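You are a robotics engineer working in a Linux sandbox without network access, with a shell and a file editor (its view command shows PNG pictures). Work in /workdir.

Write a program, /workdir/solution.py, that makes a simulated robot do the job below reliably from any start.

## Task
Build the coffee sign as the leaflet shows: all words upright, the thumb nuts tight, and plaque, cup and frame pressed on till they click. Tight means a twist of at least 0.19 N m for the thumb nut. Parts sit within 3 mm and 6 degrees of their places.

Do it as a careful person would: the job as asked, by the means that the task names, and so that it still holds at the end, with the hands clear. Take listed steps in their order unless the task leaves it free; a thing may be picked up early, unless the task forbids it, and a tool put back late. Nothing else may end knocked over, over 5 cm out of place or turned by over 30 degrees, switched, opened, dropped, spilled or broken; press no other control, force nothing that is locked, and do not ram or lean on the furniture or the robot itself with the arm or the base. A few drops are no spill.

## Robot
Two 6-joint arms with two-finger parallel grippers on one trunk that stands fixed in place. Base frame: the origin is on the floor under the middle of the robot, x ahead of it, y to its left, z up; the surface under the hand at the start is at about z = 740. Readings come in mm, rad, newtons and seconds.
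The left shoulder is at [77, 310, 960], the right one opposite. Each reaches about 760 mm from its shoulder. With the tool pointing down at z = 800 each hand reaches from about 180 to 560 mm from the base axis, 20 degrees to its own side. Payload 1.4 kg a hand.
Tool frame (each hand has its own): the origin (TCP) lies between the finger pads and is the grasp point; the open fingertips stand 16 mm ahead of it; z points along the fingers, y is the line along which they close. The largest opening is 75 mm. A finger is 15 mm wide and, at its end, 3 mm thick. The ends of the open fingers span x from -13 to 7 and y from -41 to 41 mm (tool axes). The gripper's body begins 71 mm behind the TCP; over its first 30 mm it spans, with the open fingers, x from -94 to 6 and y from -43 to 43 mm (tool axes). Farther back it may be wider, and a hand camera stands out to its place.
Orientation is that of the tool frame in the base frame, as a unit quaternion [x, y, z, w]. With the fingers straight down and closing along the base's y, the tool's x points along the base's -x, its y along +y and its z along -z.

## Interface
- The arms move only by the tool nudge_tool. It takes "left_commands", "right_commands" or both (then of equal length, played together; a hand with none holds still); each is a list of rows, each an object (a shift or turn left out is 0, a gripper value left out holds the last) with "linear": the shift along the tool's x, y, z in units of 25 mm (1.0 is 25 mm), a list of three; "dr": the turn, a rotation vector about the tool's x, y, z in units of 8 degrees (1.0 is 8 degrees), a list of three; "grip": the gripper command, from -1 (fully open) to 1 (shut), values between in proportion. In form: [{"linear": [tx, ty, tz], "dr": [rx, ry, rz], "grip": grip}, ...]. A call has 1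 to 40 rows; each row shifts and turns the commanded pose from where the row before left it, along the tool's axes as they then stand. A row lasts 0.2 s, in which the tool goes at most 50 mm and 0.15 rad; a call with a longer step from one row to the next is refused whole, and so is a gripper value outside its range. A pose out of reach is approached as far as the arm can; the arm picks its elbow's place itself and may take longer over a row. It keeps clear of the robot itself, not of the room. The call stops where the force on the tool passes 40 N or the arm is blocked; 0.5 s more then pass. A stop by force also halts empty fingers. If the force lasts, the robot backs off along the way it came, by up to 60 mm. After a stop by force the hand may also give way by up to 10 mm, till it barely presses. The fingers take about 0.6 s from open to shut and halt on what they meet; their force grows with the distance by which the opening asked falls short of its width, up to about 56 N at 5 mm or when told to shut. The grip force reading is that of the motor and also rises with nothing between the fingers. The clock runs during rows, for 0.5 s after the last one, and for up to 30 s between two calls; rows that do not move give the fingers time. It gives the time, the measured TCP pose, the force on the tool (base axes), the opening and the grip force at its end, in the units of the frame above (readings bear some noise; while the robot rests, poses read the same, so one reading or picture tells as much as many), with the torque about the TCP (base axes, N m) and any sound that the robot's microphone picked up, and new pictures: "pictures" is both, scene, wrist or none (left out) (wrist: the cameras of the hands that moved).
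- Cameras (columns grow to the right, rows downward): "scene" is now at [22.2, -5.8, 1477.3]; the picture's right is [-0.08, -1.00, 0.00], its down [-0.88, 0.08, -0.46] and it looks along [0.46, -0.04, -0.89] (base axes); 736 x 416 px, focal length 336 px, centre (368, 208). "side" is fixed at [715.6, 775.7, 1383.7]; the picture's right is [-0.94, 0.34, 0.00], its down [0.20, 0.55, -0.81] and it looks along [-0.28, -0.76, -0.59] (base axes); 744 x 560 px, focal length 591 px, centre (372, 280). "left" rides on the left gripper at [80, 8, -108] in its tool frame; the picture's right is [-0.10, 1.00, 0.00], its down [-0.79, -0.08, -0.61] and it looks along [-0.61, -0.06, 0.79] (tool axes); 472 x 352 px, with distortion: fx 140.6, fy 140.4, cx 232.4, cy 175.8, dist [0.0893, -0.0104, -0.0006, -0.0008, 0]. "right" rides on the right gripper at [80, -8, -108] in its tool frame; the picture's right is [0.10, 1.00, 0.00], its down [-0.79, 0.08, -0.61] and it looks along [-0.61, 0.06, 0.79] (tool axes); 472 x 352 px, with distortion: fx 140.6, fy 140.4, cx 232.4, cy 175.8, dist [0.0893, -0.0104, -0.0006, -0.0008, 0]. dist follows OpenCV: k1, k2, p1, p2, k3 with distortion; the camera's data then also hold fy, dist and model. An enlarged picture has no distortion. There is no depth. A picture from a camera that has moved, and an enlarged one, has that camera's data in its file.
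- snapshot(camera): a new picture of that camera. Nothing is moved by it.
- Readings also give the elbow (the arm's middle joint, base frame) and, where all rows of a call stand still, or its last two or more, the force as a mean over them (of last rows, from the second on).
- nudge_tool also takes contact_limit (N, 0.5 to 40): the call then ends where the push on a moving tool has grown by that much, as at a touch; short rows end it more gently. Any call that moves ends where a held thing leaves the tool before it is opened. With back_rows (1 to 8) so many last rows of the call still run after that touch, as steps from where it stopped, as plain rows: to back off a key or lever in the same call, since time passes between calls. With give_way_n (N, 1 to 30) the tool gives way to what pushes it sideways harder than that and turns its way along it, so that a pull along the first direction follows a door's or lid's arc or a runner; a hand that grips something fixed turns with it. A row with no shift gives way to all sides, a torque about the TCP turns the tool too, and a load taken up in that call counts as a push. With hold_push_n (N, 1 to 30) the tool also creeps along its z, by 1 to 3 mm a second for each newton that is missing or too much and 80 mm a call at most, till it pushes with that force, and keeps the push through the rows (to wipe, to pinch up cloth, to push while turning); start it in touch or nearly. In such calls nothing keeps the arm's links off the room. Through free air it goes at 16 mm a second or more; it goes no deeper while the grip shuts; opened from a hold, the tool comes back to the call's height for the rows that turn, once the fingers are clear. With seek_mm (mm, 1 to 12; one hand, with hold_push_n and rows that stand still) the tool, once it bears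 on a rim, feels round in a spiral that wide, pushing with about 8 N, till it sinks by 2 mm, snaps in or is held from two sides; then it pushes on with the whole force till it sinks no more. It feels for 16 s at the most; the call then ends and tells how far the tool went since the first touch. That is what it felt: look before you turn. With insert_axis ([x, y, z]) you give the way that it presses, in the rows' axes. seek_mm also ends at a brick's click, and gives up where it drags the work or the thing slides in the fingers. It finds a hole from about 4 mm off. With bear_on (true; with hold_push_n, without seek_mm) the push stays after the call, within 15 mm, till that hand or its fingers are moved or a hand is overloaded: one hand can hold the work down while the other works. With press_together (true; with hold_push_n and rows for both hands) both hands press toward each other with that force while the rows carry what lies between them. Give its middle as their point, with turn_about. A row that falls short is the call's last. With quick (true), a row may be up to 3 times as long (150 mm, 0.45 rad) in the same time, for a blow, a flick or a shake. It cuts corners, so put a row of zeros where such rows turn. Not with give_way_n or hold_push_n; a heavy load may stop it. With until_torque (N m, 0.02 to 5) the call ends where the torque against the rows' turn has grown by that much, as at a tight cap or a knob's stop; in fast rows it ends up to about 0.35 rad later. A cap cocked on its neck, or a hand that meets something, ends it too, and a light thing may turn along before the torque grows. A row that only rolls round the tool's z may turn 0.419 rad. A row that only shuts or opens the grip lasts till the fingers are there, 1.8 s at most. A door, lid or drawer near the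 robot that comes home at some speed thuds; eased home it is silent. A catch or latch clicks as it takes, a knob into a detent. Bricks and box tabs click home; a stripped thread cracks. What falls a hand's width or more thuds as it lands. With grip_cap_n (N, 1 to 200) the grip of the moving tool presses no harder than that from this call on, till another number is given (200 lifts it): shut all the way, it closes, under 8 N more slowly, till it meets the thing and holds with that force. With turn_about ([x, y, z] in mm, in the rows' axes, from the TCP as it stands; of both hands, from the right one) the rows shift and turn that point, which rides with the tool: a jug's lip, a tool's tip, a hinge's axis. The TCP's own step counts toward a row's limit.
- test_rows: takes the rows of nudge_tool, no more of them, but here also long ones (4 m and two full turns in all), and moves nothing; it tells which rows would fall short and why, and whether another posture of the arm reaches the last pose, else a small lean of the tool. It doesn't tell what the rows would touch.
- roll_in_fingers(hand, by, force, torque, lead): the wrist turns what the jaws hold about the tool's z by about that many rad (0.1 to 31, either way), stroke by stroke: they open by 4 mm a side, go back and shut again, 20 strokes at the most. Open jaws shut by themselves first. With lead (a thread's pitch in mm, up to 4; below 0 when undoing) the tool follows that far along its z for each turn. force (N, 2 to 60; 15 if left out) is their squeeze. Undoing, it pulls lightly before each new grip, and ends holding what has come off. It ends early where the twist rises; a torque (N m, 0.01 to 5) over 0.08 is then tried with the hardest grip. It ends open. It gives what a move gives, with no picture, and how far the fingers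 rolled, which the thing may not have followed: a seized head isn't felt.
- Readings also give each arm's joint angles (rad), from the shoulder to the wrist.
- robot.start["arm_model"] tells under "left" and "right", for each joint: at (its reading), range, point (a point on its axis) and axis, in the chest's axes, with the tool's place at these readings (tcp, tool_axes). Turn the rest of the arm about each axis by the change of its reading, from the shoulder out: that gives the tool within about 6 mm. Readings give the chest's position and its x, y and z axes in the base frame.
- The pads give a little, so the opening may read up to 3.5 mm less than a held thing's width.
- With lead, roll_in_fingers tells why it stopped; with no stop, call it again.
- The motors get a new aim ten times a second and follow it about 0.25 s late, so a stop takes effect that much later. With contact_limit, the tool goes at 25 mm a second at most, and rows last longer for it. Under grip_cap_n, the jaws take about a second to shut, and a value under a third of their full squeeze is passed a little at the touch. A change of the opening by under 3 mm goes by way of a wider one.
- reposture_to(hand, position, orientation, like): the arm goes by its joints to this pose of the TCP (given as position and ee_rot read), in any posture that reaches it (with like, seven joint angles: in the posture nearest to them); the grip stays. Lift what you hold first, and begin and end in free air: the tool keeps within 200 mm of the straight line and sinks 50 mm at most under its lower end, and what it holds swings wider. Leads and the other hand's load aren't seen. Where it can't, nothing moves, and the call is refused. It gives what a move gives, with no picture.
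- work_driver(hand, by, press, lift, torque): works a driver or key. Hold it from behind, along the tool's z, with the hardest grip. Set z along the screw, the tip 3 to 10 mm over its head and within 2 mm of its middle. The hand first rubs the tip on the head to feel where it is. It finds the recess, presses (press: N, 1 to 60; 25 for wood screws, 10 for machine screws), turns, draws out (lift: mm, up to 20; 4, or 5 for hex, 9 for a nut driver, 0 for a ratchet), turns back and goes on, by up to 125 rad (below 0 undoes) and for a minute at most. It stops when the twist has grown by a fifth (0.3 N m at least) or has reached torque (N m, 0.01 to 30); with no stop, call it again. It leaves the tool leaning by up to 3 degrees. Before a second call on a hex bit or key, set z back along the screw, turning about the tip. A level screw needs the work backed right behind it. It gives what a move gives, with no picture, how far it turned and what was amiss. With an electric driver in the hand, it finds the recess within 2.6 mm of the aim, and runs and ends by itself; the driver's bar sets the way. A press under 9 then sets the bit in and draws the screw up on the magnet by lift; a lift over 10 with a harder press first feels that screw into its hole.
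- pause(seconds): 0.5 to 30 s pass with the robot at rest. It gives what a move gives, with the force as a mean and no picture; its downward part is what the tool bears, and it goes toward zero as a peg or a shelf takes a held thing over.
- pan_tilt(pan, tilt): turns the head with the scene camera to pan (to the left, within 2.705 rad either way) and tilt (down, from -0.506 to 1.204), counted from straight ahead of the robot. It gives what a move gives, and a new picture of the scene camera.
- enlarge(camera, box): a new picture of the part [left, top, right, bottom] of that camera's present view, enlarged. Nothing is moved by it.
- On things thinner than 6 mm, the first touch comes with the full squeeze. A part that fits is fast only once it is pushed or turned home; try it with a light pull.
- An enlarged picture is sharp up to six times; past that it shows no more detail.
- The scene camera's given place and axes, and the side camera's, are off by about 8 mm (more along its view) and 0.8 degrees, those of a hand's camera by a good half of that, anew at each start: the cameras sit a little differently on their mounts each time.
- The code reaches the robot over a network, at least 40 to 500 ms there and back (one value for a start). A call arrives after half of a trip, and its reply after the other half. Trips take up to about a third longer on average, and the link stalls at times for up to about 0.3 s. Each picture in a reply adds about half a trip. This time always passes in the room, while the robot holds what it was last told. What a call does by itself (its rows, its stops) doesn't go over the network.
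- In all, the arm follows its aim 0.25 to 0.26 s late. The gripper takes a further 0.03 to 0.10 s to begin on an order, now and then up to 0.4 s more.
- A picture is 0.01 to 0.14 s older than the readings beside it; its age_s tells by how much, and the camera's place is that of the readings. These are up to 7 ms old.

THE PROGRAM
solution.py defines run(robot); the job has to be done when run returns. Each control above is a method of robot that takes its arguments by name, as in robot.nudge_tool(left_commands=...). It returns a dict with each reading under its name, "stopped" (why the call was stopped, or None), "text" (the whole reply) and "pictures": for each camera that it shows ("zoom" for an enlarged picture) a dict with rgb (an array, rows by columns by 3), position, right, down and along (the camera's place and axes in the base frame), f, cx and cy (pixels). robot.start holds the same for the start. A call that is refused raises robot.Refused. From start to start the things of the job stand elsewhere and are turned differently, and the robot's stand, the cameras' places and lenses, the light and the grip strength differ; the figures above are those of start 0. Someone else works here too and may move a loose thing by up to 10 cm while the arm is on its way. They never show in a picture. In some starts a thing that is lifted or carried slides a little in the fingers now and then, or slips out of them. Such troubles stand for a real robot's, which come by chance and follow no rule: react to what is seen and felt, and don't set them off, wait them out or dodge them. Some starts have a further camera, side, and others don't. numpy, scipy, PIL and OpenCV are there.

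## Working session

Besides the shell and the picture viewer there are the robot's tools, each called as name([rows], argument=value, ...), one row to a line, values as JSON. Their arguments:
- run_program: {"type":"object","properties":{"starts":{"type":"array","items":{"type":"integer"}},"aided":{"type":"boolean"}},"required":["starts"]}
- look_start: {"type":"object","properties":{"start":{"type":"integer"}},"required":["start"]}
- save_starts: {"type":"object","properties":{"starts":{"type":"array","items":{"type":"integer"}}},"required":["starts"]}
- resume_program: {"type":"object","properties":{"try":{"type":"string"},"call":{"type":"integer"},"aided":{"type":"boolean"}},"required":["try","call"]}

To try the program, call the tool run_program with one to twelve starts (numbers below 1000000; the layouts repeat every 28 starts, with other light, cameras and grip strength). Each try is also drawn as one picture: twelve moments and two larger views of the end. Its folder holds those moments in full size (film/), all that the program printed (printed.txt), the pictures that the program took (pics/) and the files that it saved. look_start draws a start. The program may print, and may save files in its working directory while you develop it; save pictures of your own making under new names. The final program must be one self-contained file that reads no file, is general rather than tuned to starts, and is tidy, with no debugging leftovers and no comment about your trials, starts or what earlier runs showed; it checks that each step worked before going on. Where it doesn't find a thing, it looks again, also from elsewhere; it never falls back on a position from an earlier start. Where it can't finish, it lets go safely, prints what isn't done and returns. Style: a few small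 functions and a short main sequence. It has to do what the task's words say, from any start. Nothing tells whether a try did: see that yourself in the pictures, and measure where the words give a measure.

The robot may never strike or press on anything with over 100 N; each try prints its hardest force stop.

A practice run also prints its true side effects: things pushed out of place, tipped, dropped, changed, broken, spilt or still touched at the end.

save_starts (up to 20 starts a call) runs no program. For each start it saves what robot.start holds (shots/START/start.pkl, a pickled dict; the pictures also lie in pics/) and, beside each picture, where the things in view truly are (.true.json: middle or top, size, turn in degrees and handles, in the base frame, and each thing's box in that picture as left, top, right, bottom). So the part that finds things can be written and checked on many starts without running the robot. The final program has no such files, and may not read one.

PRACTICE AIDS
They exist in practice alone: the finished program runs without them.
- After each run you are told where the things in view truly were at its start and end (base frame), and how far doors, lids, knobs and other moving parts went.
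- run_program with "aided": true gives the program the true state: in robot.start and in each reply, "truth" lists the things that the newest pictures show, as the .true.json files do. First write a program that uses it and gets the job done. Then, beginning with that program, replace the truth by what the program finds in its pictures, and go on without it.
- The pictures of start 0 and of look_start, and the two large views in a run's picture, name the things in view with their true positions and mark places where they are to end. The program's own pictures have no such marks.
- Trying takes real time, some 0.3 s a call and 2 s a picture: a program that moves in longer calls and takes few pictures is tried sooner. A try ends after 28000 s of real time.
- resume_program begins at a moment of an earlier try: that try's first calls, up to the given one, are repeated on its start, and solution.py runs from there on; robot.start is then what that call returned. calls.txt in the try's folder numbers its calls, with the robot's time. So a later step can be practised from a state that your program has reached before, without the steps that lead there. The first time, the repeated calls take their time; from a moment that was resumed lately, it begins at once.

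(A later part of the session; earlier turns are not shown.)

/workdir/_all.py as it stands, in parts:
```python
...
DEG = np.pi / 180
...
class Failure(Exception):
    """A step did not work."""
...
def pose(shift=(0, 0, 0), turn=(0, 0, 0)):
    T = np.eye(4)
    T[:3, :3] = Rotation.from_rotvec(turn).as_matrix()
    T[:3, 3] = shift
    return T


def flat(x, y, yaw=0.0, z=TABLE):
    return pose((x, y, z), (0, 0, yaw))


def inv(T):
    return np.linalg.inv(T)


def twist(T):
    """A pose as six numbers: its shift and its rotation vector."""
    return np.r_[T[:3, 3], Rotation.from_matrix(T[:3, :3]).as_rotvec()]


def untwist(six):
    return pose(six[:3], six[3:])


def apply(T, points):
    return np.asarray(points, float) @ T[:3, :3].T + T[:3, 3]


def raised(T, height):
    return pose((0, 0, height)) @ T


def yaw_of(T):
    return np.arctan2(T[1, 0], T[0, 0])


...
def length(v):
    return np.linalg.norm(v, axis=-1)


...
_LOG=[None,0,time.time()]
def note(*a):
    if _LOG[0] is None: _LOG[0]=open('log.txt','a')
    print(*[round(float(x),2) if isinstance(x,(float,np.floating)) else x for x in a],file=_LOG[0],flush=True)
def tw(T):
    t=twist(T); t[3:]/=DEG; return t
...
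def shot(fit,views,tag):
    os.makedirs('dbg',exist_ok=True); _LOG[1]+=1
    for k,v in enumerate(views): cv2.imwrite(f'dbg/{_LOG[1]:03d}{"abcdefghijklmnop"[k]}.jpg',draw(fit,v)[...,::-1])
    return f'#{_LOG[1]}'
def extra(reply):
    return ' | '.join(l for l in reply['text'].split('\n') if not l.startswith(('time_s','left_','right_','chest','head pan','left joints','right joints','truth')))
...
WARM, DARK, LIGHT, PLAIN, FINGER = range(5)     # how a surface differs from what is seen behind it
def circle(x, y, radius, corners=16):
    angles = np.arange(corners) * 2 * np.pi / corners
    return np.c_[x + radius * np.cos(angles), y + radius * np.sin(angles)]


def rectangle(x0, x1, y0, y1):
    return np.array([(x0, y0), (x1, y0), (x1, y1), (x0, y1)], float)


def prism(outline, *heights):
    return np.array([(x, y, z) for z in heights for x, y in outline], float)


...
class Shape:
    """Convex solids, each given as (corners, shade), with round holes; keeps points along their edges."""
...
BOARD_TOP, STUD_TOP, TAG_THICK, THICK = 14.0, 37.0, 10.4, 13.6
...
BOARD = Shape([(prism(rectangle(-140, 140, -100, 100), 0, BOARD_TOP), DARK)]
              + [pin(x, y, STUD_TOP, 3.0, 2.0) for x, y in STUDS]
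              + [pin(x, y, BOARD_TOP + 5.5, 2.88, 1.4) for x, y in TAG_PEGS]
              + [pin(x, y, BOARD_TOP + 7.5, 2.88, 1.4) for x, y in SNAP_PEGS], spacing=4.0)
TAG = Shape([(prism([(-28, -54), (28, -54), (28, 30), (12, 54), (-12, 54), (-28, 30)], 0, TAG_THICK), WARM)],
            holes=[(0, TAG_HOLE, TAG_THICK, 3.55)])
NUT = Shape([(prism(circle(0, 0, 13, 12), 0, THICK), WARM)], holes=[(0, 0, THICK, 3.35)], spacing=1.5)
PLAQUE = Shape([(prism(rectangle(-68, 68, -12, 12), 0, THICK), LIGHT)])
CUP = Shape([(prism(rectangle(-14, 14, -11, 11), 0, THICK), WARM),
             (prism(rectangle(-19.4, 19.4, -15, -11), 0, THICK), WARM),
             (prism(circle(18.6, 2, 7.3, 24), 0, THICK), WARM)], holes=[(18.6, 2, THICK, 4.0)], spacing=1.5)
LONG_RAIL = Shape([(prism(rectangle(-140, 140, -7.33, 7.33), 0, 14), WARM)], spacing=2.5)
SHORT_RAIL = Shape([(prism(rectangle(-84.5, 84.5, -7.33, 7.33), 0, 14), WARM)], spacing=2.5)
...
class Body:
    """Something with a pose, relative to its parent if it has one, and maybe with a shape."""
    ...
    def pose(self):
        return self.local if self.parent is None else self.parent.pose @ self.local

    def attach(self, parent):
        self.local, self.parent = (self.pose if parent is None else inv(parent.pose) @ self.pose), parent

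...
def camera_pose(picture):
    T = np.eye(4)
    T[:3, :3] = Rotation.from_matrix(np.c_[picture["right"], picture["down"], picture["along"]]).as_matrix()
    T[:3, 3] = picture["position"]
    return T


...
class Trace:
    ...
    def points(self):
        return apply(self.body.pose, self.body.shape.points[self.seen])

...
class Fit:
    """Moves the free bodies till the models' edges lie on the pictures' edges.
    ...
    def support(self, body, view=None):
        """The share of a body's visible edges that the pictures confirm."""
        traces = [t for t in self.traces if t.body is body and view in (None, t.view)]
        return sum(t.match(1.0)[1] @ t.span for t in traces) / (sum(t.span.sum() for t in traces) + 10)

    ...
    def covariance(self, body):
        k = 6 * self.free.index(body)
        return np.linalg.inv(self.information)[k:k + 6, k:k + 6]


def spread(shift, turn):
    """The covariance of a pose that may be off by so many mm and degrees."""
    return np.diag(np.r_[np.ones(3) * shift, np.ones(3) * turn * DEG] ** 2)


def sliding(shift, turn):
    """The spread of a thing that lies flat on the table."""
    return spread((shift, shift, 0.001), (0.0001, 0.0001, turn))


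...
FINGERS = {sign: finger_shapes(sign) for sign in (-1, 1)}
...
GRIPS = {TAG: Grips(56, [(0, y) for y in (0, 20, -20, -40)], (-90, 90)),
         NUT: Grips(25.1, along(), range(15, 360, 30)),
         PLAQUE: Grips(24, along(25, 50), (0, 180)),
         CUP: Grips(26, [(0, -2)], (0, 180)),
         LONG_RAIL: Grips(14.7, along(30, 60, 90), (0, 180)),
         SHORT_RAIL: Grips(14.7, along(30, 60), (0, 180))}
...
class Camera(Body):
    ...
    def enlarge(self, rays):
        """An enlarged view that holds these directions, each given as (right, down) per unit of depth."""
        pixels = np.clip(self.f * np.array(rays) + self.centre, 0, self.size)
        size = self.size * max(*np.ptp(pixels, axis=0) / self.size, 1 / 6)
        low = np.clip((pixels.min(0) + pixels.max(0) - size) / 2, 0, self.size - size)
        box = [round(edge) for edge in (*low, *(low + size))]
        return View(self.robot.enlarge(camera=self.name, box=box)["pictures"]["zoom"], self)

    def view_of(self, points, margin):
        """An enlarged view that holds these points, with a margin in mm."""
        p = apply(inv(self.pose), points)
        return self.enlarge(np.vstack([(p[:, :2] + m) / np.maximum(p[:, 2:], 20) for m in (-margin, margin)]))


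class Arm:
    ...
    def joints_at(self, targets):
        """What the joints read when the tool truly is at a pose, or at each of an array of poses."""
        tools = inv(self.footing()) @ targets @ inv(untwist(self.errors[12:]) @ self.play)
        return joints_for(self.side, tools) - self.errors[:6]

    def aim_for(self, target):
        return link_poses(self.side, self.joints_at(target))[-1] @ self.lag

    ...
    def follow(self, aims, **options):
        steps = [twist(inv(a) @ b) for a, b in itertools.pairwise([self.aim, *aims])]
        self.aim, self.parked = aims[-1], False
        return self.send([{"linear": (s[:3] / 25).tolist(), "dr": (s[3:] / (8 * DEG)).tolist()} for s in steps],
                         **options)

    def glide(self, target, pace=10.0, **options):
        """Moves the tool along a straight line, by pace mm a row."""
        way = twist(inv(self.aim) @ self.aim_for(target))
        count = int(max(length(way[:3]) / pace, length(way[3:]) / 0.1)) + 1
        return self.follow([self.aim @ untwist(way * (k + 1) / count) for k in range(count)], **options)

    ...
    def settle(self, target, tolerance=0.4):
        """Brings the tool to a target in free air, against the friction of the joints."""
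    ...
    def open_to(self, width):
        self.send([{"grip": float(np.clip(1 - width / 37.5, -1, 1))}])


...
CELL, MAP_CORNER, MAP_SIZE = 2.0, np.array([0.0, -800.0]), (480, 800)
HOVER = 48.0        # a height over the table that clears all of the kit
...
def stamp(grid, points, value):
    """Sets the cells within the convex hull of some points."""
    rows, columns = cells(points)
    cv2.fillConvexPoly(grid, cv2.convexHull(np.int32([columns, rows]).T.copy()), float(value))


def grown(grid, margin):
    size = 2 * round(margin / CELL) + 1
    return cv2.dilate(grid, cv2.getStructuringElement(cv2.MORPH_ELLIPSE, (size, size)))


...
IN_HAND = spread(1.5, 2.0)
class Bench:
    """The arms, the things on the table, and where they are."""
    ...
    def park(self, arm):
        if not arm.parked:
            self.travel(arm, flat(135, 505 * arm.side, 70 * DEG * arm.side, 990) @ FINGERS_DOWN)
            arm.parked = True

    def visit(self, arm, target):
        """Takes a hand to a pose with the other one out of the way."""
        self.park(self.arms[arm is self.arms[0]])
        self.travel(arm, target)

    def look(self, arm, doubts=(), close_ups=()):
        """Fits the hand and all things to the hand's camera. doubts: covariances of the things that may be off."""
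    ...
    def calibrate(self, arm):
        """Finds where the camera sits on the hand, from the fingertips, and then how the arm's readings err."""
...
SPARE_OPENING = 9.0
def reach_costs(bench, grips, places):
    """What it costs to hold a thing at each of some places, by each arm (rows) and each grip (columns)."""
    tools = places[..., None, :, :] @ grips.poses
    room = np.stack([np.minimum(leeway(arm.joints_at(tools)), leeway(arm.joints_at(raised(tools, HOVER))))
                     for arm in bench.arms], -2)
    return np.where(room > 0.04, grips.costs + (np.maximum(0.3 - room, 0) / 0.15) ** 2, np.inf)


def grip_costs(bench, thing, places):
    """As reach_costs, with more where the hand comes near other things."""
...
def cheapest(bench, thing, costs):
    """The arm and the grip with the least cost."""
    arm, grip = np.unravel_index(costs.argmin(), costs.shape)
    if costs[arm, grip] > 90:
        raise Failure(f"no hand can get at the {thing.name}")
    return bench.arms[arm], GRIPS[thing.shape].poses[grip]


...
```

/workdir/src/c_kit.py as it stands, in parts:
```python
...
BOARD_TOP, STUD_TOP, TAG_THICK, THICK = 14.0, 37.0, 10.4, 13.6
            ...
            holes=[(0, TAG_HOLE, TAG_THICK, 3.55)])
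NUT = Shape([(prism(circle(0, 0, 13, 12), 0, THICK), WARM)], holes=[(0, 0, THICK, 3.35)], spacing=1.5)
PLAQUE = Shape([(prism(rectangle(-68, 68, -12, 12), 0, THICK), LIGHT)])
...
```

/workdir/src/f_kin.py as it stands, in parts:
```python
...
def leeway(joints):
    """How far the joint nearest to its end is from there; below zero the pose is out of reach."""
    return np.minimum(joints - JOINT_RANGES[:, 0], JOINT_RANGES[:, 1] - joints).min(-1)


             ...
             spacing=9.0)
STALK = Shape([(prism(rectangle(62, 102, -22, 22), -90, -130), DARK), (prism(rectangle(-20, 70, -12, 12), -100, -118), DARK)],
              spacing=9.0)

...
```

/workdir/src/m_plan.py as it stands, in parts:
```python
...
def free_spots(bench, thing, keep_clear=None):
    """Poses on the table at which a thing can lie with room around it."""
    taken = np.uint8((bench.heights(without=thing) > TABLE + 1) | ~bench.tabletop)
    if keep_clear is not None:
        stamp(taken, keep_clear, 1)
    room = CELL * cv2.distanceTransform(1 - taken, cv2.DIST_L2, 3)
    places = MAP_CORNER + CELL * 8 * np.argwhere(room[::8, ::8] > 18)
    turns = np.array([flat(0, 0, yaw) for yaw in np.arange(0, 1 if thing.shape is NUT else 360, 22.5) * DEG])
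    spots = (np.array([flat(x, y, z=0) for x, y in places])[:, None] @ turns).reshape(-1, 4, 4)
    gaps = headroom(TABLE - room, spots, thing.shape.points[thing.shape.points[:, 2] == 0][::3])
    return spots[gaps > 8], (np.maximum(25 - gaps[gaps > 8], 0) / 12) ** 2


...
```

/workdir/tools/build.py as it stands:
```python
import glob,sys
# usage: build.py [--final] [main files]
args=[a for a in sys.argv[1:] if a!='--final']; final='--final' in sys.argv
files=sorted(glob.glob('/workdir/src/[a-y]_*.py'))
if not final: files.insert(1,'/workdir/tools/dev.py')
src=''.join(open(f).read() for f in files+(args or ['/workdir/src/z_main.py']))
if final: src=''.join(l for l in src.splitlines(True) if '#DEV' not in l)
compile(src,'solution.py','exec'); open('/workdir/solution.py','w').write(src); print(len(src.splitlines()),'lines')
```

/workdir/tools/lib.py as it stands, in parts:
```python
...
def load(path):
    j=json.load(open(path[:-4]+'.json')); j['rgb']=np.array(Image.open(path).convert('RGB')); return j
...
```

```bash
cd /workdir && cat > src/p_act.py <<'E'
# ---------------------------------------------------------------- handling

def pick_up(bench, thing, arm, grip):
    width = GRIPS[thing.shape].width
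    note("pick", thing.name, arm.hand, tw(thing.pose)[[0, 1, 5]], grip[:2, 3], np.arcsin(grip[2, 0]) / DEG)  #DEV
    bench.visit(arm, raised(thing.pose @ grip, HOVER))
    arm.open_to(width + SPARE_OPENING)
    if bench.look(arm, {thing: sliding(2, 3)}).support(thing) < 0.45:
        raise Failure(f"the {thing.name} is no longer where it was")
    target = thing.pose @ grip
    for height in (18, 0):
        arm.settle(raised(target, height), 0.7)
    arm.open_to(0)
    note(" gripped", arm.opening, arm.reply[arm.hand + "_grasp_force"], arm.force, tw(inv(target) @ arm.tool.pose))  #DEV
    if not width - 4.5 < arm.opening < width + 1.5:
        raise Failure(f"the fingers missed the {thing.name}")
    thing.attach(arm.tool)
    arm.held = thing
    arm.glide(raised(target, HOVER))


def let_go(arm, place):
    """Opens the fingers around what they hold, which rests at this place, and lifts them clear."""
    thing, arm.held = arm.held, None
    thing.local, thing.parent = place.local, place.parent
    arm.open_to(GRIPS[thing.shape].width + 6)
    arm.glide(raised(arm.tool.pose, HOVER))


def hover(bench, arm, place, height):
    """Holds a thing exactly over a place."""
    thing = arm.held
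    for _ in range(5):
        was = thing.local  #DEV
        fit = bench.look(arm, {thing: IN_HAND})
        if fit.support(thing) < 0.4:
            raise Failure(f"the {thing.name} is not seen in the hand")
        miss = twist(inv(raised(place.pose, height)) @ thing.pose)
        note(" miss", tw(untwist(miss)), "in hand", tw(inv(was) @ thing.local), "sd", np.sqrt(np.diag(fit.covariance(thing))) * (1, 1, 1, 57, 57, 57))  #DEV
        if length(miss[:2]) < 0.5 and abs(miss[2]) < 1.5 and length(miss[3:]) < 0.6 * DEG:
            return
        arm.settle(raised(place.pose, height) @ inv(thing.local))


def put_down(bench, arm, spot):
    thing = arm.held
    note("put", thing.name, tw(spot)[[0, 1, 5]])  #DEV
    bench.visit(arm, raised(spot @ inv(thing.local), HOVER))
    bench.look(arm, {thing: IN_HAND})
    arm.settle(raised(spot @ inv(thing.local), 6), 1.0)
    arm.glide(raised(spot @ inv(thing.local), -0.7), pace=2)
    let_go(arm, Body(spot))


E
cat > exp/base.py <<'E'
class Proxy:
    real=None; n=0
    def __getattr__(s,k):
        if k.startswith('__'): raise AttributeError(k)
        f=getattr(Proxy.real,k)
        if k in('start','Refused'): return f
        def g(**kw):
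            r=f(**kw); Proxy.n+=1; r.pop('truth',0); return r
        return g
class Pk(pickle.Pickler):
    def persistent_id(s,o):
        if isinstance(o,(Shape,type)):
            for k,v in NAMED().items():
                if v is o: return k
class Up(pickle.Unpickler):
    def persistent_load(s,k): return NAMED()[k]
def NAMED(): return {**{k:v for k,v in globals().items() if isinstance(v,Shape) or (isinstance(v,type) and v.__module__==Shape.__module__)},**{f'F{s}{k}':FINGERS[s][k] for s in FINGERS for k in (0,1)}}
def checkpoint(bench,tag=''):
    for a in bench.arms: a.reply={k:v for k,v in a.reply.items() if k!='pictures'}
    with open(f'state{Proxy.n}.pkl','wb') as f: Pk(f).dump(bench)
    note('== checkpoint',Proxy.n,tag,round(time.time()-_LOG[2]),'s')
def restore(robot,run,n):
    Proxy.real=robot; Proxy.n=n
    return Up(open(f'/workdir/runs/{run}/state{n}.pkl','rb')).load()
def truth(start):
    import glob,json
    SH={'sign board':BOARD,'letter tag':TAG,'long frame rail':LONG_RAIL,'short frame rail':SHORT_RAIL,'word plaque':PLAQUE,'cup ornament':CUP,'thumb nut':NUT}
    th={}
    for f in glob.glob(f'/workdir/shots/{start%28}/pics/*.true.json'):
        for t in json.load(open(f))['things']: th[(t['name'],tuple(t['centre']))]=t
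    out=[]
    for (n,c),t in sorted(th.items()):
        if n in SH:
            T=flat(c[0],c[1],(t['yaw']+(90 if n.startswith('short') else 0))*DEG)
            if n.startswith('cup'): T=T@pose((-3.8,2,0))
            n=[w for w in ('board','tag','long','short','plaque','cup','nut') if w in n][0]
            out.append(Body(T,SH[t['name']],name=n+str(sum(b.name.startswith(n) for b in out))))
    return out
def begin(robot,start):
    Proxy.real=robot; robot=Proxy(); bench=Bench(robot); bench.things=truth(start); bench.board=[t for t in bench.things if t.shape is BOARD][0]
    g=np.zeros(MAP_SIZE,np.uint8); stamp(g,np.vstack([apply(t.pose,t.shape.corners) for t in bench.things]),1); bench.tabletop=grown(g,10)>0; bench.tabletop[300:]=0
    for a in bench.arms: bench.park(a)
    p=robot.pan_tilt(pan=0,tilt=1.03)['pictures']['scene']; bench.head=Camera(robot,'scene',p,camera_pose(p))
    views=[bench.head.enlarge([(u,-.26),(u+.8,.2)]) for u in (-.75,0)]
    Fit(views,bench.things,{bench.head:spread(8,.8)},reach=30); f=Fit(views,bench.things,{bench.head:spread(8,.8),**{b:sliding(.5,.5) for b in bench.things}},reach=5)
    note(shot(f,views,''),[round(f.support(t),2) for t in bench.things])
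    for a in bench.arms[::-1]: bench.calibrate(a); note(a.errors[:6]/DEG,a.errors[6:])
    checkpoint(bench)
    return bench
def by(bench,n): return [t for t in bench.things if t.name==n][0]
def st(arm,tag,seat=None,part=None):
    part=part or arm.held
    note(' ',tag,Proxy.n,tw(inv(seat.pose)@part.pose) if seat and part else tw(arm.tool.pose)[:3],'F',arm.force,arm.torque,float(arm.opening),extra(arm.reply))
def snap(bench,pts,m=20):
    v=bench.head.view_of(pts,m); f=Fit([v],bench.things,{},sum((a.hull for a in bench.arms),[]),reach=3); note('  scene',shot(f,[v],''))
E
cat > exp/m3.py <<'E'
def run(robot):
    bench=begin(robot,0)
    tag=by(bench,'tag2'); seat=Body(flat(-78,19,0,BOARD_TOP),parent=bench.board)
    arm,grip=cheapest(bench,tag,grip_costs(bench,tag,tag.pose)+3*grip_costs(bench,tag,seat.pose))
    pick_up(bench,tag,arm,grip)
    bench.visit(arm,raised(seat.pose,36)@inv(tag.local))
    hover(bench,arm,seat,26); checkpoint(bench,'hover'); snap(bench,apply(tag.pose,TAG.corners))
    for h in (24,22,20,15,10,7,5,3,1,-1,-3,-5,-7):
        arm.glide(raised(seat.pose,h)@inv(tag.local),pace=1); st(arm,h,seat)
    arm.glide(raised(seat.pose,0)@inv(tag.local),pace=3); st(arm,0,seat)
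    let_go(arm,seat); bench.look(arm,{tag:spread(1,1)}); note(tw(inv(seat.pose)@tag.pose)); checkpoint(bench,'tag')
    nut=by(bench,'nut0'); seat=Body(flat(-78,57,0,STUD_TOP),parent=bench.board)
    arm,grip=cheapest(bench,nut,grip_costs(bench,nut,nut.pose)+3*reach_costs(bench,GRIPS[NUT],seat.pose))
    pick_up(bench,nut,arm,grip)
    bench.visit(arm,raised(seat.pose,14)@inv(nut.local))
    hover(bench,arm,seat,3); checkpoint(bench,'hover'); snap(bench,apply(nut.pose,NUT.corners))
    for h in (1,-1,-3,-5,-7,-9,-11):
        arm.glide(raised(seat.pose,h)@inv(nut.local),pace=1); st(arm,h,seat)
    bench.look(arm,{nut:IN_HAND},[apply(nut.pose,NUT.corners)]); st(arm,'seen',seat)
E
python3 tools/build.py exp/base.py exp/m3.py
```

```text
944 lines
```

run_program(starts=[0], aided=true)

```text
start 0: the program ran to its end; ended at 194 s after 143 calls; force stops 0; side effects: cs nut0 is still touched; picture: runs/008_start0/film.png
truly, at the start (base frame, mm): sign board middle [504.0, -41.0, 758.0], turned -84.0 degrees; letter tag middle [472.0, 178.0, 745.0], turned 100.0 degrees; letter tag middle [477.0, 365.0, 745.0], turned -151.0 degrees; letter tag middle [508.0, 260.0, 745.0], turned -89.0 degrees; long frame rail middle [471.0, -235.0, 747.0], turned 2.0 degrees; short frame rail middle [437.0, -382.0, 747.0], turned -93.0 degrees; long frame rail middle [476.0, -451.0, 747.0], turned -177.0 degrees; short frame rail middle [589.0, -343.0, 747.0], turned -90.0 degrees; word plaque middle [314.0, 98.0, 747.0], turned 99.0 degrees; cup ornament middle [301.0, -159.0, 747.0], turned -76.0 degrees; thumb nut middle [373.0, 140.0, 747.0], turned -177.0 degrees; thumb nut middle [394.0, 359.0, 747.0], turned 174.0 degrees; thumb nut middle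 [714.0, 333.0, 747.0], turned -5.0 degrees
truly, at the end (base frame, mm): sign board middle [503.0, -41.0, 758.0], turned -84.0 degrees; letter tag middle [472.0, 178.0, 745.0], turned 100.0 degrees; letter tag middle [477.0, 365.0, 745.0], turned -151.0 degrees; letter tag middle [515.0, 39.0, 759.0], turned -84.0 degrees; long frame rail middle [471.0, -235.0, 747.0], turned 2.0 degrees; short frame rail middle [437.0, -382.0, 747.0], turned -93.0 degrees; long frame rail middle [476.0, -451.0, 747.0], turned -177.0 degrees; short frame rail middle [589.0, -343.0, 747.0], turned -90.0 degrees; word plaque middle [314.0, 98.0, 747.0], turned 99.0 degrees; cup ornament middle [301.0, -159.0, 747.0], turned -76.0 degrees; thumb nut middle [552.0, 43.0, 778.0], turned -84.0 degrees; thumb nut middle [394.0, 359.0, 747.0], turned 174.0 degrees; thumb nut middle [714.0, 333.0, 747.0], turned -5.0 degrees; leaflet middle [793.0, 50.0, 873.0], turned -84.0 degrees; partition wall middle [381.0, -543.0, 783.0], turned -90.0 degrees; end wall middle [436.0, -543.0, 787.0], turned -90.0 degrees
```

```bash
cd /workdir && cat runs/008_start0/log.txt
```

```text
#1 [np.float64(0.88), np.float64(0.89), np.float64(0.93), np.float64(0.75), np.float64(0.7), np.float64(0.89), np.float64(0.71), np.float64(0.8), np.float64(0.83), np.float64(0.79), np.float64(0.75), np.float64(0.82), np.float64(0.97)]
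mount #2 1.79 [-3.79 -1.3   3.89]
mount #3 0.57 [ 6.73  5.08 -5.79]
mount #4 1.79 [-3.79 -1.3   3.88]
 look right #5 [-2.61 -8.24  0.91  1.99  1.67 -2.74] short1:0.57
 look right #6 [-1.98  1.73 -0.57 -0.23 -0.69  0.11] 
 look right #7 [ 0.73  2.04  0.12 -0.55  0.19 -0.28] 
[-0.07  0.92  1.22  1.19 -0.22  2.56] [11.23  2.84  2.76  0.   -0.02  0.   -0.31  0.22 -0.08  0.   -0.   -0.  ]
mount #8 1.79 [ 2.76  0.04 -0.62]
mount #9 1.79 [ 2.76  0.03 -0.62]
mount #10 1.1 [-0.21 -1.82  4.95]
 look left #11 [-2.15 10.19 -0.6  -3.36  1.55  5.34] 
 look left #12 [-1.21 -1.83  1.97  0.3  -0.69 -0.08] 
 look left #13 [ 0.77 -1.93  1.07  0.22 -0.27  0.21] 
[-0.63 -0.02  1.2   2.08  1.6  -4.16] [14.37 -2.24  0.87 -0.   -0.01 -0.   -0.29 -0.37 -0.02 -0.01 -0.    0.01]
== checkpoint 30  55 s
pick tag2 left [507.83 260.15 -89.  ] [ -0.   -21.91] -10.0
 look left #14 [ 2.09 -0.2   0.46  0.09  0.07 -0.  ] tag2:0.85
 gripped 55.0 56.3 [ 0.1 -0.5 -0.5] [-0.26  0.91  0.41 -0.19  0.08  0.16]
 look left #15 [ 2.59  0.74  0.39 -0.23  0.2   0.12] tag2:0.95
 miss [-1.   -4.08 10.45 -0.38 -0.35 -0.69] in hand [-0.77 -0.85  0.33 -0.03 -0.13 -0.21] sd [0.17 0.35 0.35 0.27 0.59 0.23]
 look left #16 [-0.49  0.3   0.28  0.07 -0.01  0.03] tag2:0.96
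 miss [ 0.27  1.22  0.5   0.11 -0.06  0.09] in hand [ 0.01 -0.06  0.05 -0.01 -0.04  0.01] sd [0.17 0.35 0.35 0.26 0.59 0.23]
 look left #17 [ 0.44  0.74  0.71 -0.07  0.01 -0.05] tag2:0.96
 miss [-0.99 -0.5  -0.27 -0.01  0.03  0.19] in hand [-0.02 -0.03  0.02 -0.    0.02  0.02] sd [0.17 0.35 0.35 0.26 0.59 0.23]
 look left #18 [-0.59  0.   -0.92  0.01 -0.07 -0.08] tag2:0.95
 miss [-0.25  0.3   0.77  0.04  0.02  0.14] in hand [-0.   -0.01  0.01 -0.02 -0.    0.  ] sd [0.17 0.35 0.35 0.26 0.59 0.23]
== checkpoint 73 hover 102 s
  scene #19
  24 75 [ 0.4  -0.25 25.67  0.04  0.03  0.03] F [ 1.2 -1.3  1.3] [0.05 0.02 0.01] 55.0 
  22 76 [ 0.23  0.04 23.87  0.04  0.03  0.03] F [1.2 0.  0.8] [ 0.01  0.03 -0.03] 55.0 
  20 77 [ 0.48 -0.33 21.44 -0.07  0.03  0.03] F [-2.9  0.6  0.6] [ 0.03  0.01 -0.04] 55.0 
  15 78 [ 0.36 -1.06 15.85 -0.07  0.03  0.03] F [ 2.7 -0.2  0.5] [ 0.01  0.04 -0.04] 55.0 
  10 79 [ 0.05 -0.44 12.05  0.04 -0.09  0.02] F [-4.9  2.6  1.1] [ 0.04  0.06 -0.01] 55.0 
  7 80 [ 0.58 -0.55  8.65 -0.07  0.03  0.03] F [-5.1  2.7  0. ] [ 0.06  0.02 -0.02] 55.0 
  5 81 [0.47 0.32 7.4  0.16 0.03 0.03] F [1.  0.2 0. ] [ 0.02  0.04 -0.02] 55.0 
  3 82 [ 0.41 -0.87  4.15 -0.07  0.03  0.03] F [-5.   2.8  0. ] [ 0.    0.06 -0.04] 55.0 
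  1 83 [ 0.25 -0.47  1.85 -0.07  0.03  0.03] F [-3.5  2.8  0.8] [-0.02  0.    0.01] 55.0 
  -1 84 [ 0.66 -0.32  0.65 -0.07  0.03  0.03] F [-4.   3.7  0.5] [0.01 0.04 0.03] 55.0 
  -3 85 [ 0.56 -0.32 -0.05 -0.07  0.03  0.03] F [-2.9  2.4  5. ] [-0.04  0.09 -0.05] 55.0 
  -5 86 [ 0.54 -0.42 -0.55 -0.07  0.03  0.03] F [1.8 0.4 6.5] [-0.08  0.19 -0.04] 55.0 
  -7 87 [ 0.83 -0.59 -0.98 -0.18  0.03  0.03] F [ 3.  -0.4  8.6] [-0.09  0.07 -0.02] 55.0 
  0 88 [ 0.88 -0.54  0.52 -0.07 -0.08  0.02] F [-2.3  2.4  0.9] [-0.06 -0.04 -0.04] 55.0 
 look left #20 [ 0.15  0.96  1.07 -0.05  0.05 -0.06] tag2:0.96
[ 0.29  0.44  0.45 -0.01 -0.08  0.16]
== checkpoint 91 tag 130 s
pick nut0 left [ 372.5   140.1  -177.02] [-2.66 -2.66] -20.0
 look left #21 [ 0.71 -0.15  0.05  0.06  0.5   0.24] nut0:0.77
 gripped 24.8 56.2 [-3.1  0.3  1.4] [ 0.15 -0.03 -0.34 -0.15 -0.23 -0.24]
 look left #22 [ 0.73  0.68 -0.55  0.04  0.   -0.14] short0:0.54 nut0:0.71
 miss [-0.01  0.09 10.85 -0.88 -0.31  0.05] in hand [ 0.15 -0.13 -0.12 -0.59 -0.04  0.14] sd [0.94 0.87 0.77 1.28 1.26 1.94]
 look left #23 [-0.81 -0.89 -0.18 -0.11 -0.06  0.11] nut0:0.69
 miss [ 0.66  0.18 -0.45  0.23  0.02  0.01] in hand [ 0.11  0.14 -0.08 -0.05 -0.04 -0.01] sd [0.95 0.88 0.78 1.27 1.25 1.94]
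 look left #24 [ 1.57 -0.77  0.83  0.12  0.24  0.1 ] short0:0.55 nut0:0.69
 miss [-0.4  -1.68 -1.67  0.01  0.07  0.06] in hand [ 0.17  0.03 -0.07 -0.03 -0.15  0.06] sd [0.95 0.88 0.78 1.29 1.26 1.94]
 look left #25 [-0.74  0.35 -0.71 -0.07 -0.12 -0.01] nut0:0.69
 miss [ 0.29  1.    1.54  0.37 -0.19  0.11] in hand [ 0.06  0.09 -0.08  0.08 -0.01  0.03] sd [0.96 0.88 0.78 1.27 1.24 1.94]
 look left #26 [ 0.88  0.1   0.86 -0.    0.07 -0.02] short0:0.55 nut0:0.71
 miss [-0.5  -0.33 -1.76 -0.15  0.1   0.14] in hand [ 0.25  0.19 -0.16  0.02 -0.12  0.06] sd [0.94 0.87 0.78 1.29 1.26 1.94]
== checkpoint 133 hover 179 s
  scene #27
  1 135 [-0.33 -0.21  1.61 -0.1  -0.07  0.24] F [-0.6  0.8 -0.4] [ 0.01 -0.01 -0.03] 24.8 
  -1 136 [-0.57  0.15  0.7   0.01 -0.11  0.25] F [ 1.1 -0.9  0.3] [ 0.03  0.02 -0.01] 24.8 
  -3 137 [-0.66 -0.48 -2.29 -0.09 -0.05  0.14] F [ 2.9 -1.5  0.8] [ 0.05  0.01 -0.02] 24.8 
  -5 138 [-0.11 -0.09 -2.61  0.03 -0.11  0.11] F [-2.1  0.3  2.1] [0.04 0.02 0.03] 24.8 
  -7 139 [-0.08  0.2  -4.41  0.03 -0.11  0.11] F [-1.3  0.6  1.5] [ 0.04  0.02 -0.02] 24.8 
  -9 140 [-0.22 -0.51 -6.92 -0.04 -0.22  0.24] F [-1.   1.9  1.6] [ 0.    0.09 -0.04] 24.8 
  -11 141 [ 0.24 -0.75 -7.13 -0.03 -0.21  0.24] F [ 5.1 -2.9  4.7] [-0.01  0.26 -0.01] 24.8 
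 look left #28 [-0.56  0.66 -1.47 -0.13 -0.1   0.01] nut0:0.69
  seen 143 [ 0.59  0.08 -5.92 -0.53 -0.98 -0.  ] F [ 5.1 -2.9  4.7] [-0.01  0.26 -0.01] 24.8 
```

```bash
cd /workdir && cat tools/mont.py && python3 tools/mont.py pics/a.png 2 0.8 runs/008_start0/dbg/{018a,026a,028b,027a}.jpg
```

```text
import sys
from PIL import Image, ImageDraw
# usage: mont.py out cols [scale] files...
out=sys.argv[1]; cols=int(sys.argv[2]); sc=float(sys.argv[3]); fs=sys.argv[4:]
ims=[Image.open(f).convert('RGB') for f in fs]
ims=[im.resize((int(im.width*sc),int(im.height*sc)),Image.LANCZOS) for im in ims]
w=max(i.width for i in ims);h=max(i.height for i in ims)
M=Image.new('RGB',(w*cols,h*((len(ims)+cols-1)//cols)))
for j,(im,f) in enumerate(zip(ims,fs)):
    ImageDraw.Draw(im).text((2,2),'/'.join(f.split('/')[-3::2]),fill=(255,255,0))
    M.paste(im,((j%cols)*w,(j//cols)*h))
M.save(out)
```

View /workdir/pics/a.png

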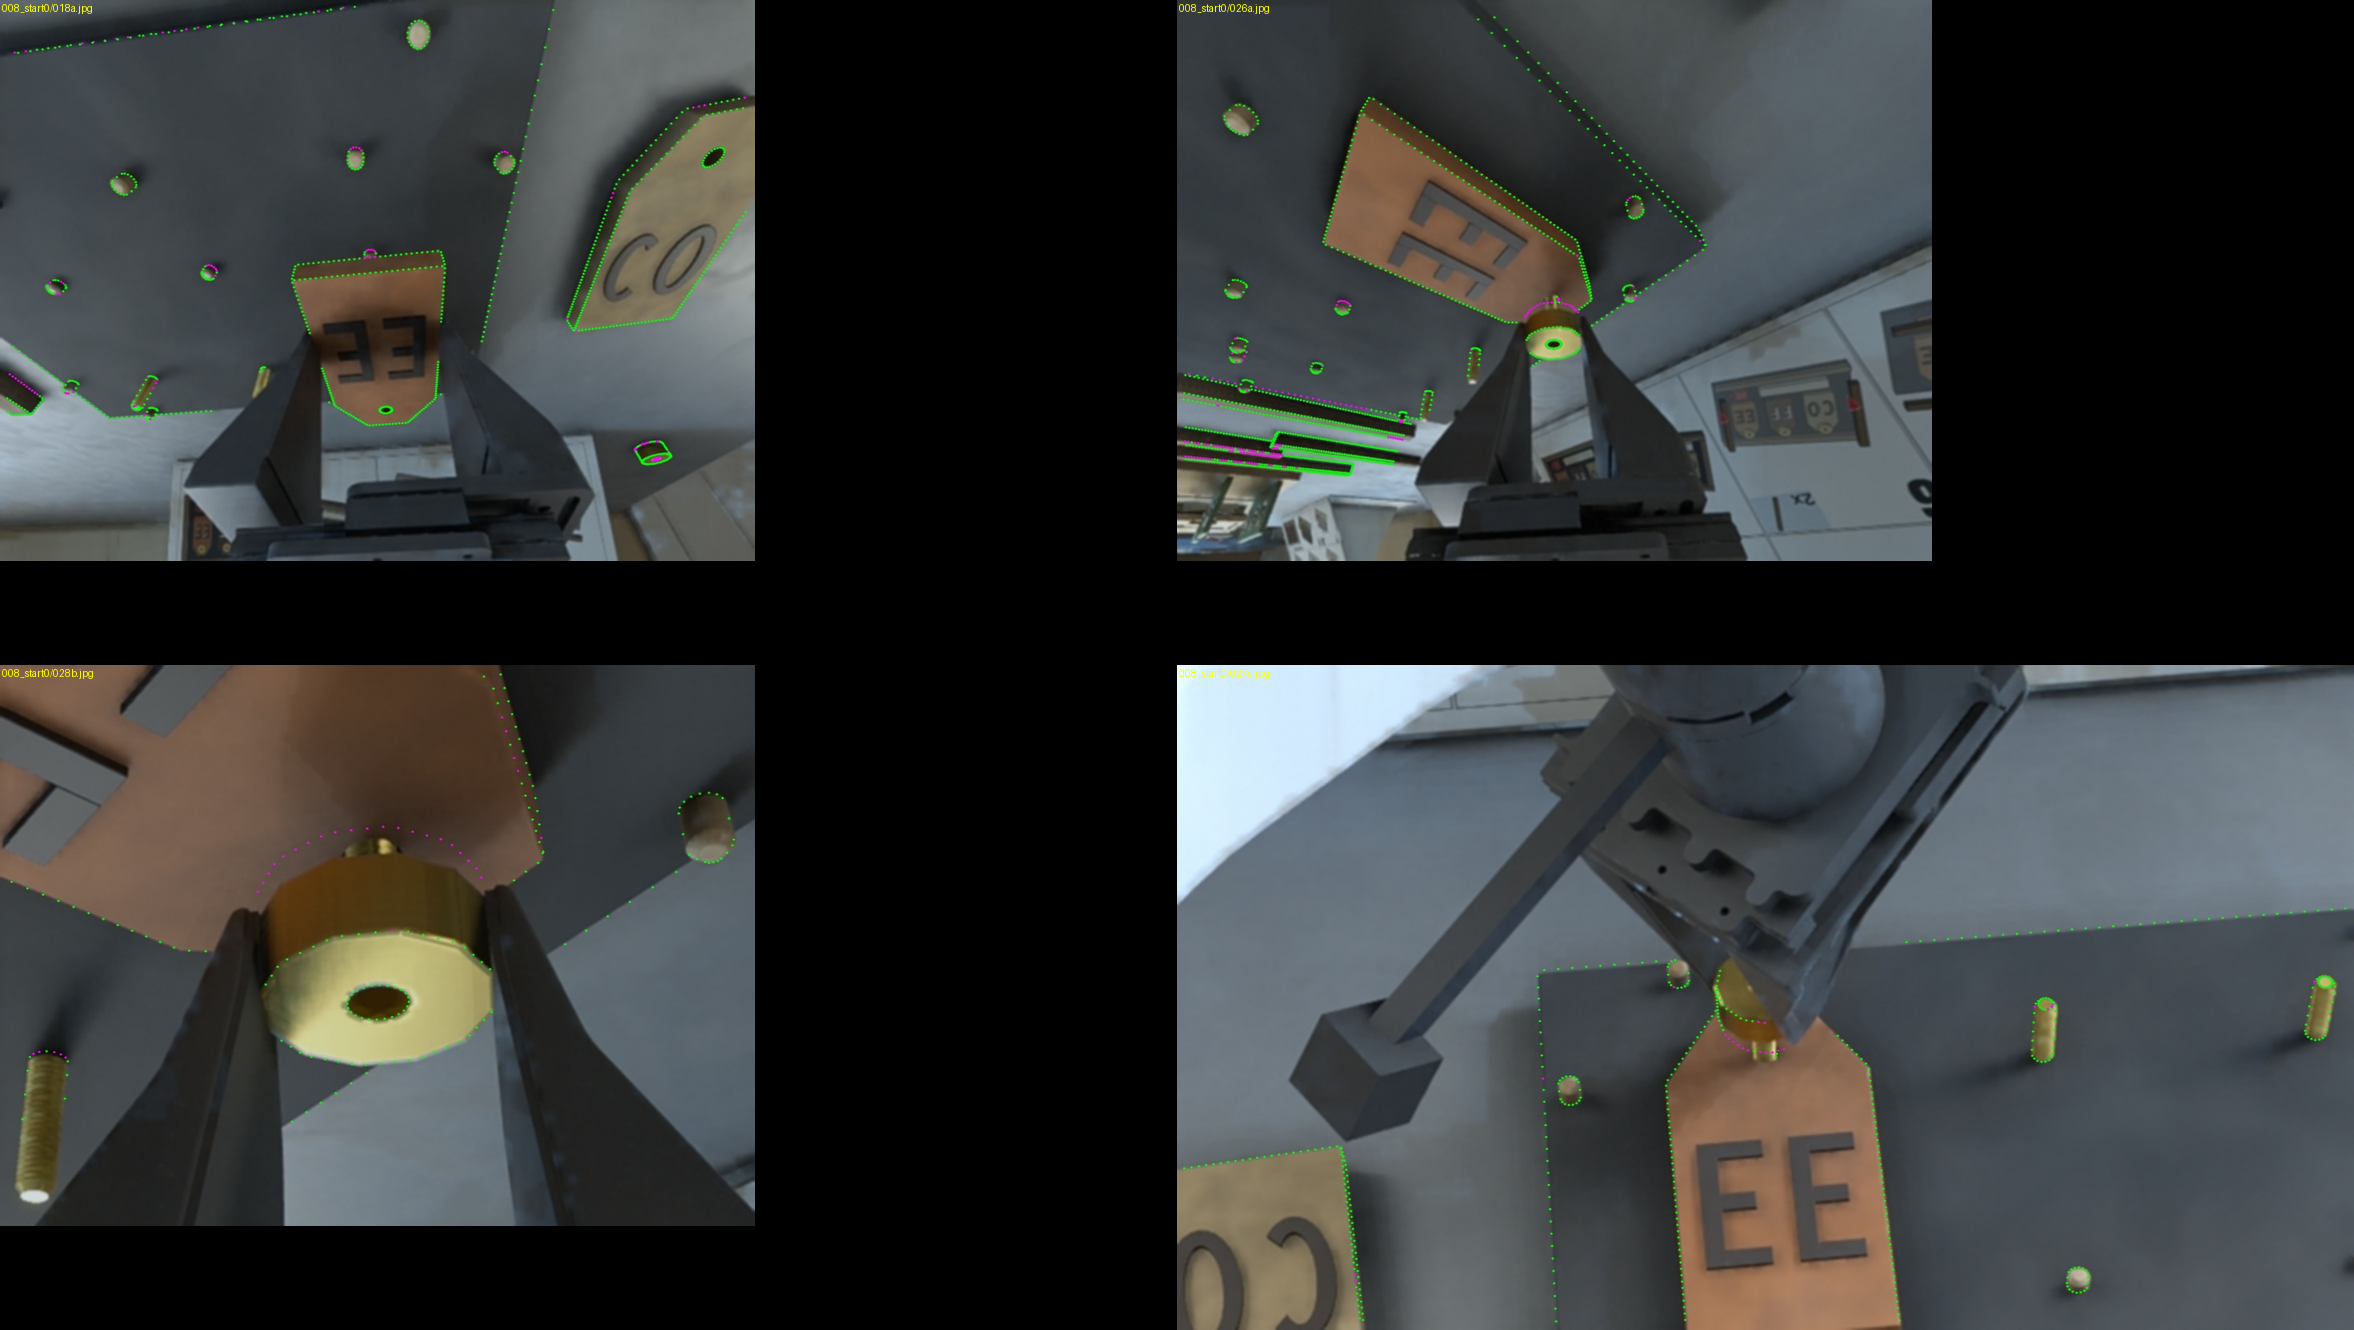

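```bash
cd /workdir && python3 - <<'E'
s=open('src/c_kit.py').read()
s=s.replace('''NUT = Shape([(prism(circle(0, 0, 13, 12), 0, THICK), WARM)], holes=[(0, 0, THICK, 3.35)], spacing=1.5)''','''NUT = Shape([(prism(circle(0, 0, 13, 12), 3.8, THICK), WARM)], holes=[(0, 0, THICK, 3.35)], spacing=1.5)''')
open('src/c_kit.py','w').write(s)
s=open('src/f_kin.py').read()
s=s.replace('''STALK = Shape([(prism(rectangle(62, 102, -22, 22), -90, -130), DARK), (prism(rectangle(-20, 70, -12, 12), -100, -118), DARK)],
              spacing=9.0)''','''STALK = Shape([(apply(pose((80, 0, -108), (0, -0.66, 0)), prism(rectangle(-14, 14, -22, 22), -28, 2)), DARK)],
              spacing=9.0)''')
open('src/f_kin.py','w').write(s)
s=open('src/m_plan.py').read()
s=s.replace("thing.shape.points[thing.shape.points[:, 2] == 0][::3]","thing.shape.points[::7]")
open('src/m_plan.py','w').write(s)
E
cat > exp/m4.py <<'E'
def run(robot):
    bench=restore(robot,'008_start0',133); arm=bench.arms[0]; nut=arm.held
    seat=Body(flat(-78,57,0,STUD_TOP),parent=bench.board)
    arm.glide(raised(seat.pose,-9)@inv(nut.local),pace=1); st(arm,-9,seat)
    yaws=np.arange(-180,180,10); ok=leeway(arm.joints_at(np.array([seat.pose@flat(0,0,y*DEG,-8)@inv(nut.local) for y in yaws])))>.05
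    note(yaws[ok]); hi=yaws[ok].max()//30*30; lo=-(-yaws[ok].min()//30*30); note(hi,lo)
    grip=inv(nut.local); at=lambda y,z:seat.pose@flat(0,0,y*DEG,z)@grip
    z=-6; y0=0; total=0
    for k in range(14):
        for a in range(y0,lo,-60):
            b=max(a-60,lo); ok=arm.follow([arm.aim_for(at(y,z-2.5)) for y in np.linspace(a,b,9)[1:]],until_torque=0.25); st(arm,f'turn {b}',seat); total+=a-b
            if not ok: break
        arm.open_to(36); nut.attach(bench.board); nut.local=flat(-78,57,yaw_of(nut.local),STUD_TOP+z)
        arm.follow([arm.aim_for(at(y,z)) for y in np.linspace(tw(inv(seat.pose)@arm.tool.pose@inv(grip))[5],hi,(hi-lo)//7+2)])
        if k%2==0 or not ok:
            bench.look(arm,{nut:spread((.2,.2,1.5),(.5,.5,8)),bench.board:sliding(2,2)},[apply(nut.pose,NUT.corners)]); z=nut.local[2,3]-STUD_TOP
            note('total',total,'nut',tw(inv(seat.pose)@nut.pose),'board',tw(bench.board.pose)); checkpoint(bench)
        if not ok: break
        arm.settle(at(hi,z),.7); arm.open_to(0); y0=hi; nut.parent,nut.local=arm.tool,inv(grip)
E
python3 tools/build.py exp/base.py exp/m4.py
```

```text
944 lines
```

resume_program(try="008_start0", call=133)

```text
start 0: the program ran to its end; ended at 414 s after 154 calls; force stops 0; side effects: cs nut0 is still touched; picture: runs/009_start0/film.png
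truly, at the start (base frame, mm): sign board middle [504.0, -41.0, 758.0], turned -84.0 degrees; letter tag middle [472.0, 178.0, 745.0], turned 100.0 degrees; letter tag middle [477.0, 365.0, 745.0], turned -151.0 degrees; letter tag middle [508.0, 260.0, 745.0], turned -89.0 degrees; long frame rail middle [471.0, -235.0, 747.0], turned 2.0 degrees; short frame rail middle [437.0, -382.0, 747.0], turned -93.0 degrees; long frame rail middle [476.0, -451.0, 747.0], turned -177.0 degrees; short frame rail middle [589.0, -343.0, 747.0], turned -90.0 degrees; word plaque middle [314.0, 98.0, 747.0], turned 99.0 degrees; cup ornament middle [301.0, -159.0, 747.0], turned -76.0 degrees; thumb nut middle [373.0, 140.0, 747.0], turned -177.0 degrees; thumb nut middle [394.0, 359.0, 747.0], turned 174.0 degrees; thumb nut middle [714.0, 333.0, 747.0], turned -5.0 degrees
truly, at the end (base frame, mm): sign board middle [507.0, -37.0, 758.0], turned -85.0 degrees; letter tag middle [472.0, 178.0, 745.0], turned 100.0 degrees; letter tag middle [477.0, 365.0, 745.0], turned -151.0 degrees; letter tag middle [519.0, 42.0, 759.0], turned -85.0 degrees; long frame rail middle [471.0, -235.0, 747.0], turned 2.0 degrees; short frame rail middle [437.0, -382.0, 747.0], turned -93.0 degrees; long frame rail middle [476.0, -451.0, 747.0], turned -177.0 degrees; short frame rail middle [589.0, -343.0, 747.0], turned -90.0 degrees; word plaque middle [314.0, 98.0, 747.0], turned 99.0 degrees; cup ornament middle [301.0, -159.0, 747.0], turned -76.0 degrees; thumb nut middle [557.0, 46.0, 775.0], turned 166.0 degrees; thumb nut middle [394.0, 359.0, 747.0], turned 174.0 degrees; thumb nut middle [714.0, 333.0, 747.0], turned -5.0 degrees; leaflet middle [793.0, 50.0, 873.0], turned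 -84.0 degrees; partition wall middle [381.0, -543.0, 783.0], turned -90.0 degrees; end wall middle [436.0, -543.0, 787.0], turned -90.0 degrees
```

```bash
cd /workdir && ls runs; cat runs/009*/log.txt | grep -v checkpoint | cut -c1-170
```

```text
003_start0
004_start0
005_start0
005_start1
005_start10
005_start12
005_start20
005_start5
006_start0
006_start10
007_start0
008_start0
009_start0
  -9 134 [ 0.5  -1.01 -7.01 -0.1  -0.15 -0.02] F [-1.8  0.6  2. ] [ 0.01  0.17 -0.05] 24.5 
[-40 -30 -20 -10   0  10  20  30  40  50  60  70]
60 -30
  turn -30 135 [ -1.04   0.48  -7.12  -0.17  -0.02 -29.09] F [-8.5  3.8  0.3] [ 0.06 -0.17  0.05] 24.5 
 look left #1 [-0.31  0.81 -1.54 -0.02 -0.31 -0.03] board0:0.94 nut0:0.89
total 30 nut [ -0.19  -0.01  -5.73   0.29   0.59 -29.58] board [503.54 -41.51 740.    -0.     0.   -84.1 ]
  turn 0 144 [-3.93 -0.38 -8.56 -0.32  0.59  0.87] F [-7.5  3.2  0.9] [ 0.   -0.02  0.04] 24.8 
  turn -30 145 [ -4.12   1.21  -8.63  -0.32   0.61 -28.92] F [-6.5  2.1  0.3] [0.16 0.09 0.06] 24.8 
  turn 0 154 [-2.59  0.89 -7.05  0.17  0.25  0.87] F [-6.6  2.7  3.3] [0.01 0.02 0.07] 24.6 
  turn -30 155 [ -2.36   2.13  -7.36  -0.23   0.49 -29.17] F [-8.9  3.8  3.6] [-0.02 -0.22  0.05] 24.3 
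 look left #2 [-0.1   0.41  0.26 -0.04  0.   -0.07] board0:0.92 nut0:0.88
total 210 nut [ -0.18  -0.06  -6.2    0.29   0.57 -28.77] board [503.01 -41.57 740.    -0.     0.   -84.19]
  turn 0 164 [-2.63  1.26 -6.3   0.21  0.06  0.66] F [-3.9  1.2  3.2] [0.03 0.17 0.04] 24.5 
  turn -30 165 [ -2.89   2.5   -6.4   -0.     0.35 -29.55] F [-8.3  3.   2.1] [-0.03 -0.37  0.09] 24.5 
  turn 0 170 [-2.84  1.46 -7.23 -0.    0.42  0.56] F [-7.5  3.4  0.6] [-0.16 -0.17  0.09] 24.3 
  turn -30 171 [ -3.04   2.27  -7.39  -0.11   0.38 -29.47] F [-8.9  3.3  1.6] [ 0.09 -0.1   0.05] 24.3 
 look left #3 [ 0.76  0.01 -1.24  0.41 -0.49 -0.16] board0:0.57 nut0:0.80
total 390 nut [ -0.21  -0.41  -6.81   1.19   0.44 -28.41] board [503.46 -41.5  740.    -0.     0.   -83.68]
  turn 0 180 [-3.13  0.77 -6.9  -0.14  0.41  0.98] F [-6.9  3.7  2.9] [-0.06 -0.07  0.1 ] 24.8 
  turn -30 181 [ -3.47   2.69  -6.72  -0.35   0.42 -29.04] F [ 4.1 -3.   6.7] [0.22 0.01 0.06] 24.8 
  turn 0 193 [-3.42  1.57 -8.88 -0.2   0.53  0.4 ] F [ 3.9 -1.7  0.8] [0.03 0.1  0.11] 24.3 
  turn -30 194 [ -3.44   3.87  -8.81  -0.08   0.62 -29.57] F [ 3.6 -2.4  2.6] [0.11 0.02 0.07] 24.3 
 look left #4 [-0.25  0.29  0.73 -0.34  0.4   0.13] board0:0.90 nut0:0.89
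total 570 nut [  0.22  -0.09  -7.07   0.21   0.72 -25.96] board [504.29 -40.57 740.    -0.    -0.   -84.55]
  turn 0 205 [-2.98  1.05 -8.15 -0.3   0.51  0.07] F [-8.1  3.5  2.1] [-0.13 -0.14  0.06] 24.6 
  turn -30 206 [ -3.03   2.73  -8.23  -0.36   0.41 -29.65] F [-7.1  2.2  2.3] [ 0.14 -0.1   0.04] 24.6 
  turn 0 212 [-3.43  1.82 -8.15 -0.19  0.55  0.34] F [-0.7 -0.2  2.8] [-0.02 -0.09  0.04] 24.1 
  turn -30 213 [ -3.35   2.9   -8.81  -0.48   0.47 -29.61] F [-8.9  2.6  1.7] [ 0.03 -0.28  0.07] 24.1 
 look left #5 [-0.14 -0.4  -0.07 -0.03  0.13  0.06] board0:0.90 nut0:0.89
total 750 nut [  0.2   -0.05  -7.61   0.31   0.67 -23.49] board [504.62 -40.5  740.    -0.    -0.   -84.56]
  turn 0 227 [-4.9   0.13 -9.57 -0.29  0.62  0.67] F [ 6.4 -2.5  2. ] [0.27 0.14 0.08] 24.9 
  turn -30 228 [ -5.38   2.07 -10.21  -0.33   0.74 -29.5 ] F [-8.5  4.   0.5] [ 0.04 -0.24  0.09] 24.9 
  turn 0 237 [-4.95  0.62 -8.16 -0.29  0.64  0.56] F [ 4.7 -3.3  5.6] [0.11 0.17 0.06] 23.9 
  turn -30 238 [ -5.18   2.14  -8.36  -0.63   1.08 -29.05] F [ 3.6 -1.   3.7] [0.07 0.08 0.03] 23.9 
 look left #6 [ 1.05  0.74 -0.95 -0.01 -0.33 -0.2 ] board0:0.61 nut0:0.81
total 930 nut [  0.36  -0.47  -8.14   0.95   0.84 -23.41] board [505.46 -39.11 740.    -0.    -0.   -84.01]
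  turn 0 251 [-3.47  1.12 -9.3  -0.34  0.45  0.43] F [ 0.   0.5 -0.3] [ 0.04 -0.07  0.14] 25.2 
  turn -30 252 [ -3.32   4.3   -9.26  -0.19   0.64 -29.43] F [ 5.2 -2.3  1.1] [ 0.13 -0.08  0.07] 25.2 
  turn 0 264 [-3.27  2.17 -8.76 -0.17  0.24  0.4 ] F [ 4.  -0.7  2.7] [-0.04  0.04  0.04] 23.6 
  turn -30 265 [ -3.31   3.67  -8.88  -0.29   0.43 -29.45] F [-9.8  4.2 -0.2] [-0.01 -0.23  0.05] 23.6 
 look left #7 [-0.88 -0.49  0.67 -0.06  0.27  0.14] board0:0.88 nut0:0.88
total 1110 nut [  0.18  -0.07  -8.61   0.2    0.77 -22.95] board [505.71 -38.16 740.    -0.    -0.   -84.86]
  turn 0 275 [-1.77  2.54 -8.46  0.08 -0.18  0.36] F [-8.3  2.9  0.7] [-0.1  -0.32  0.09] 24.5 
  turn -30 276 [ -1.3    3.05  -8.17  -0.    -0.23 -29.68] F [ 4.5 -2.7  4.7] [ 0.17 -0.03  0.03] 24.5 
```

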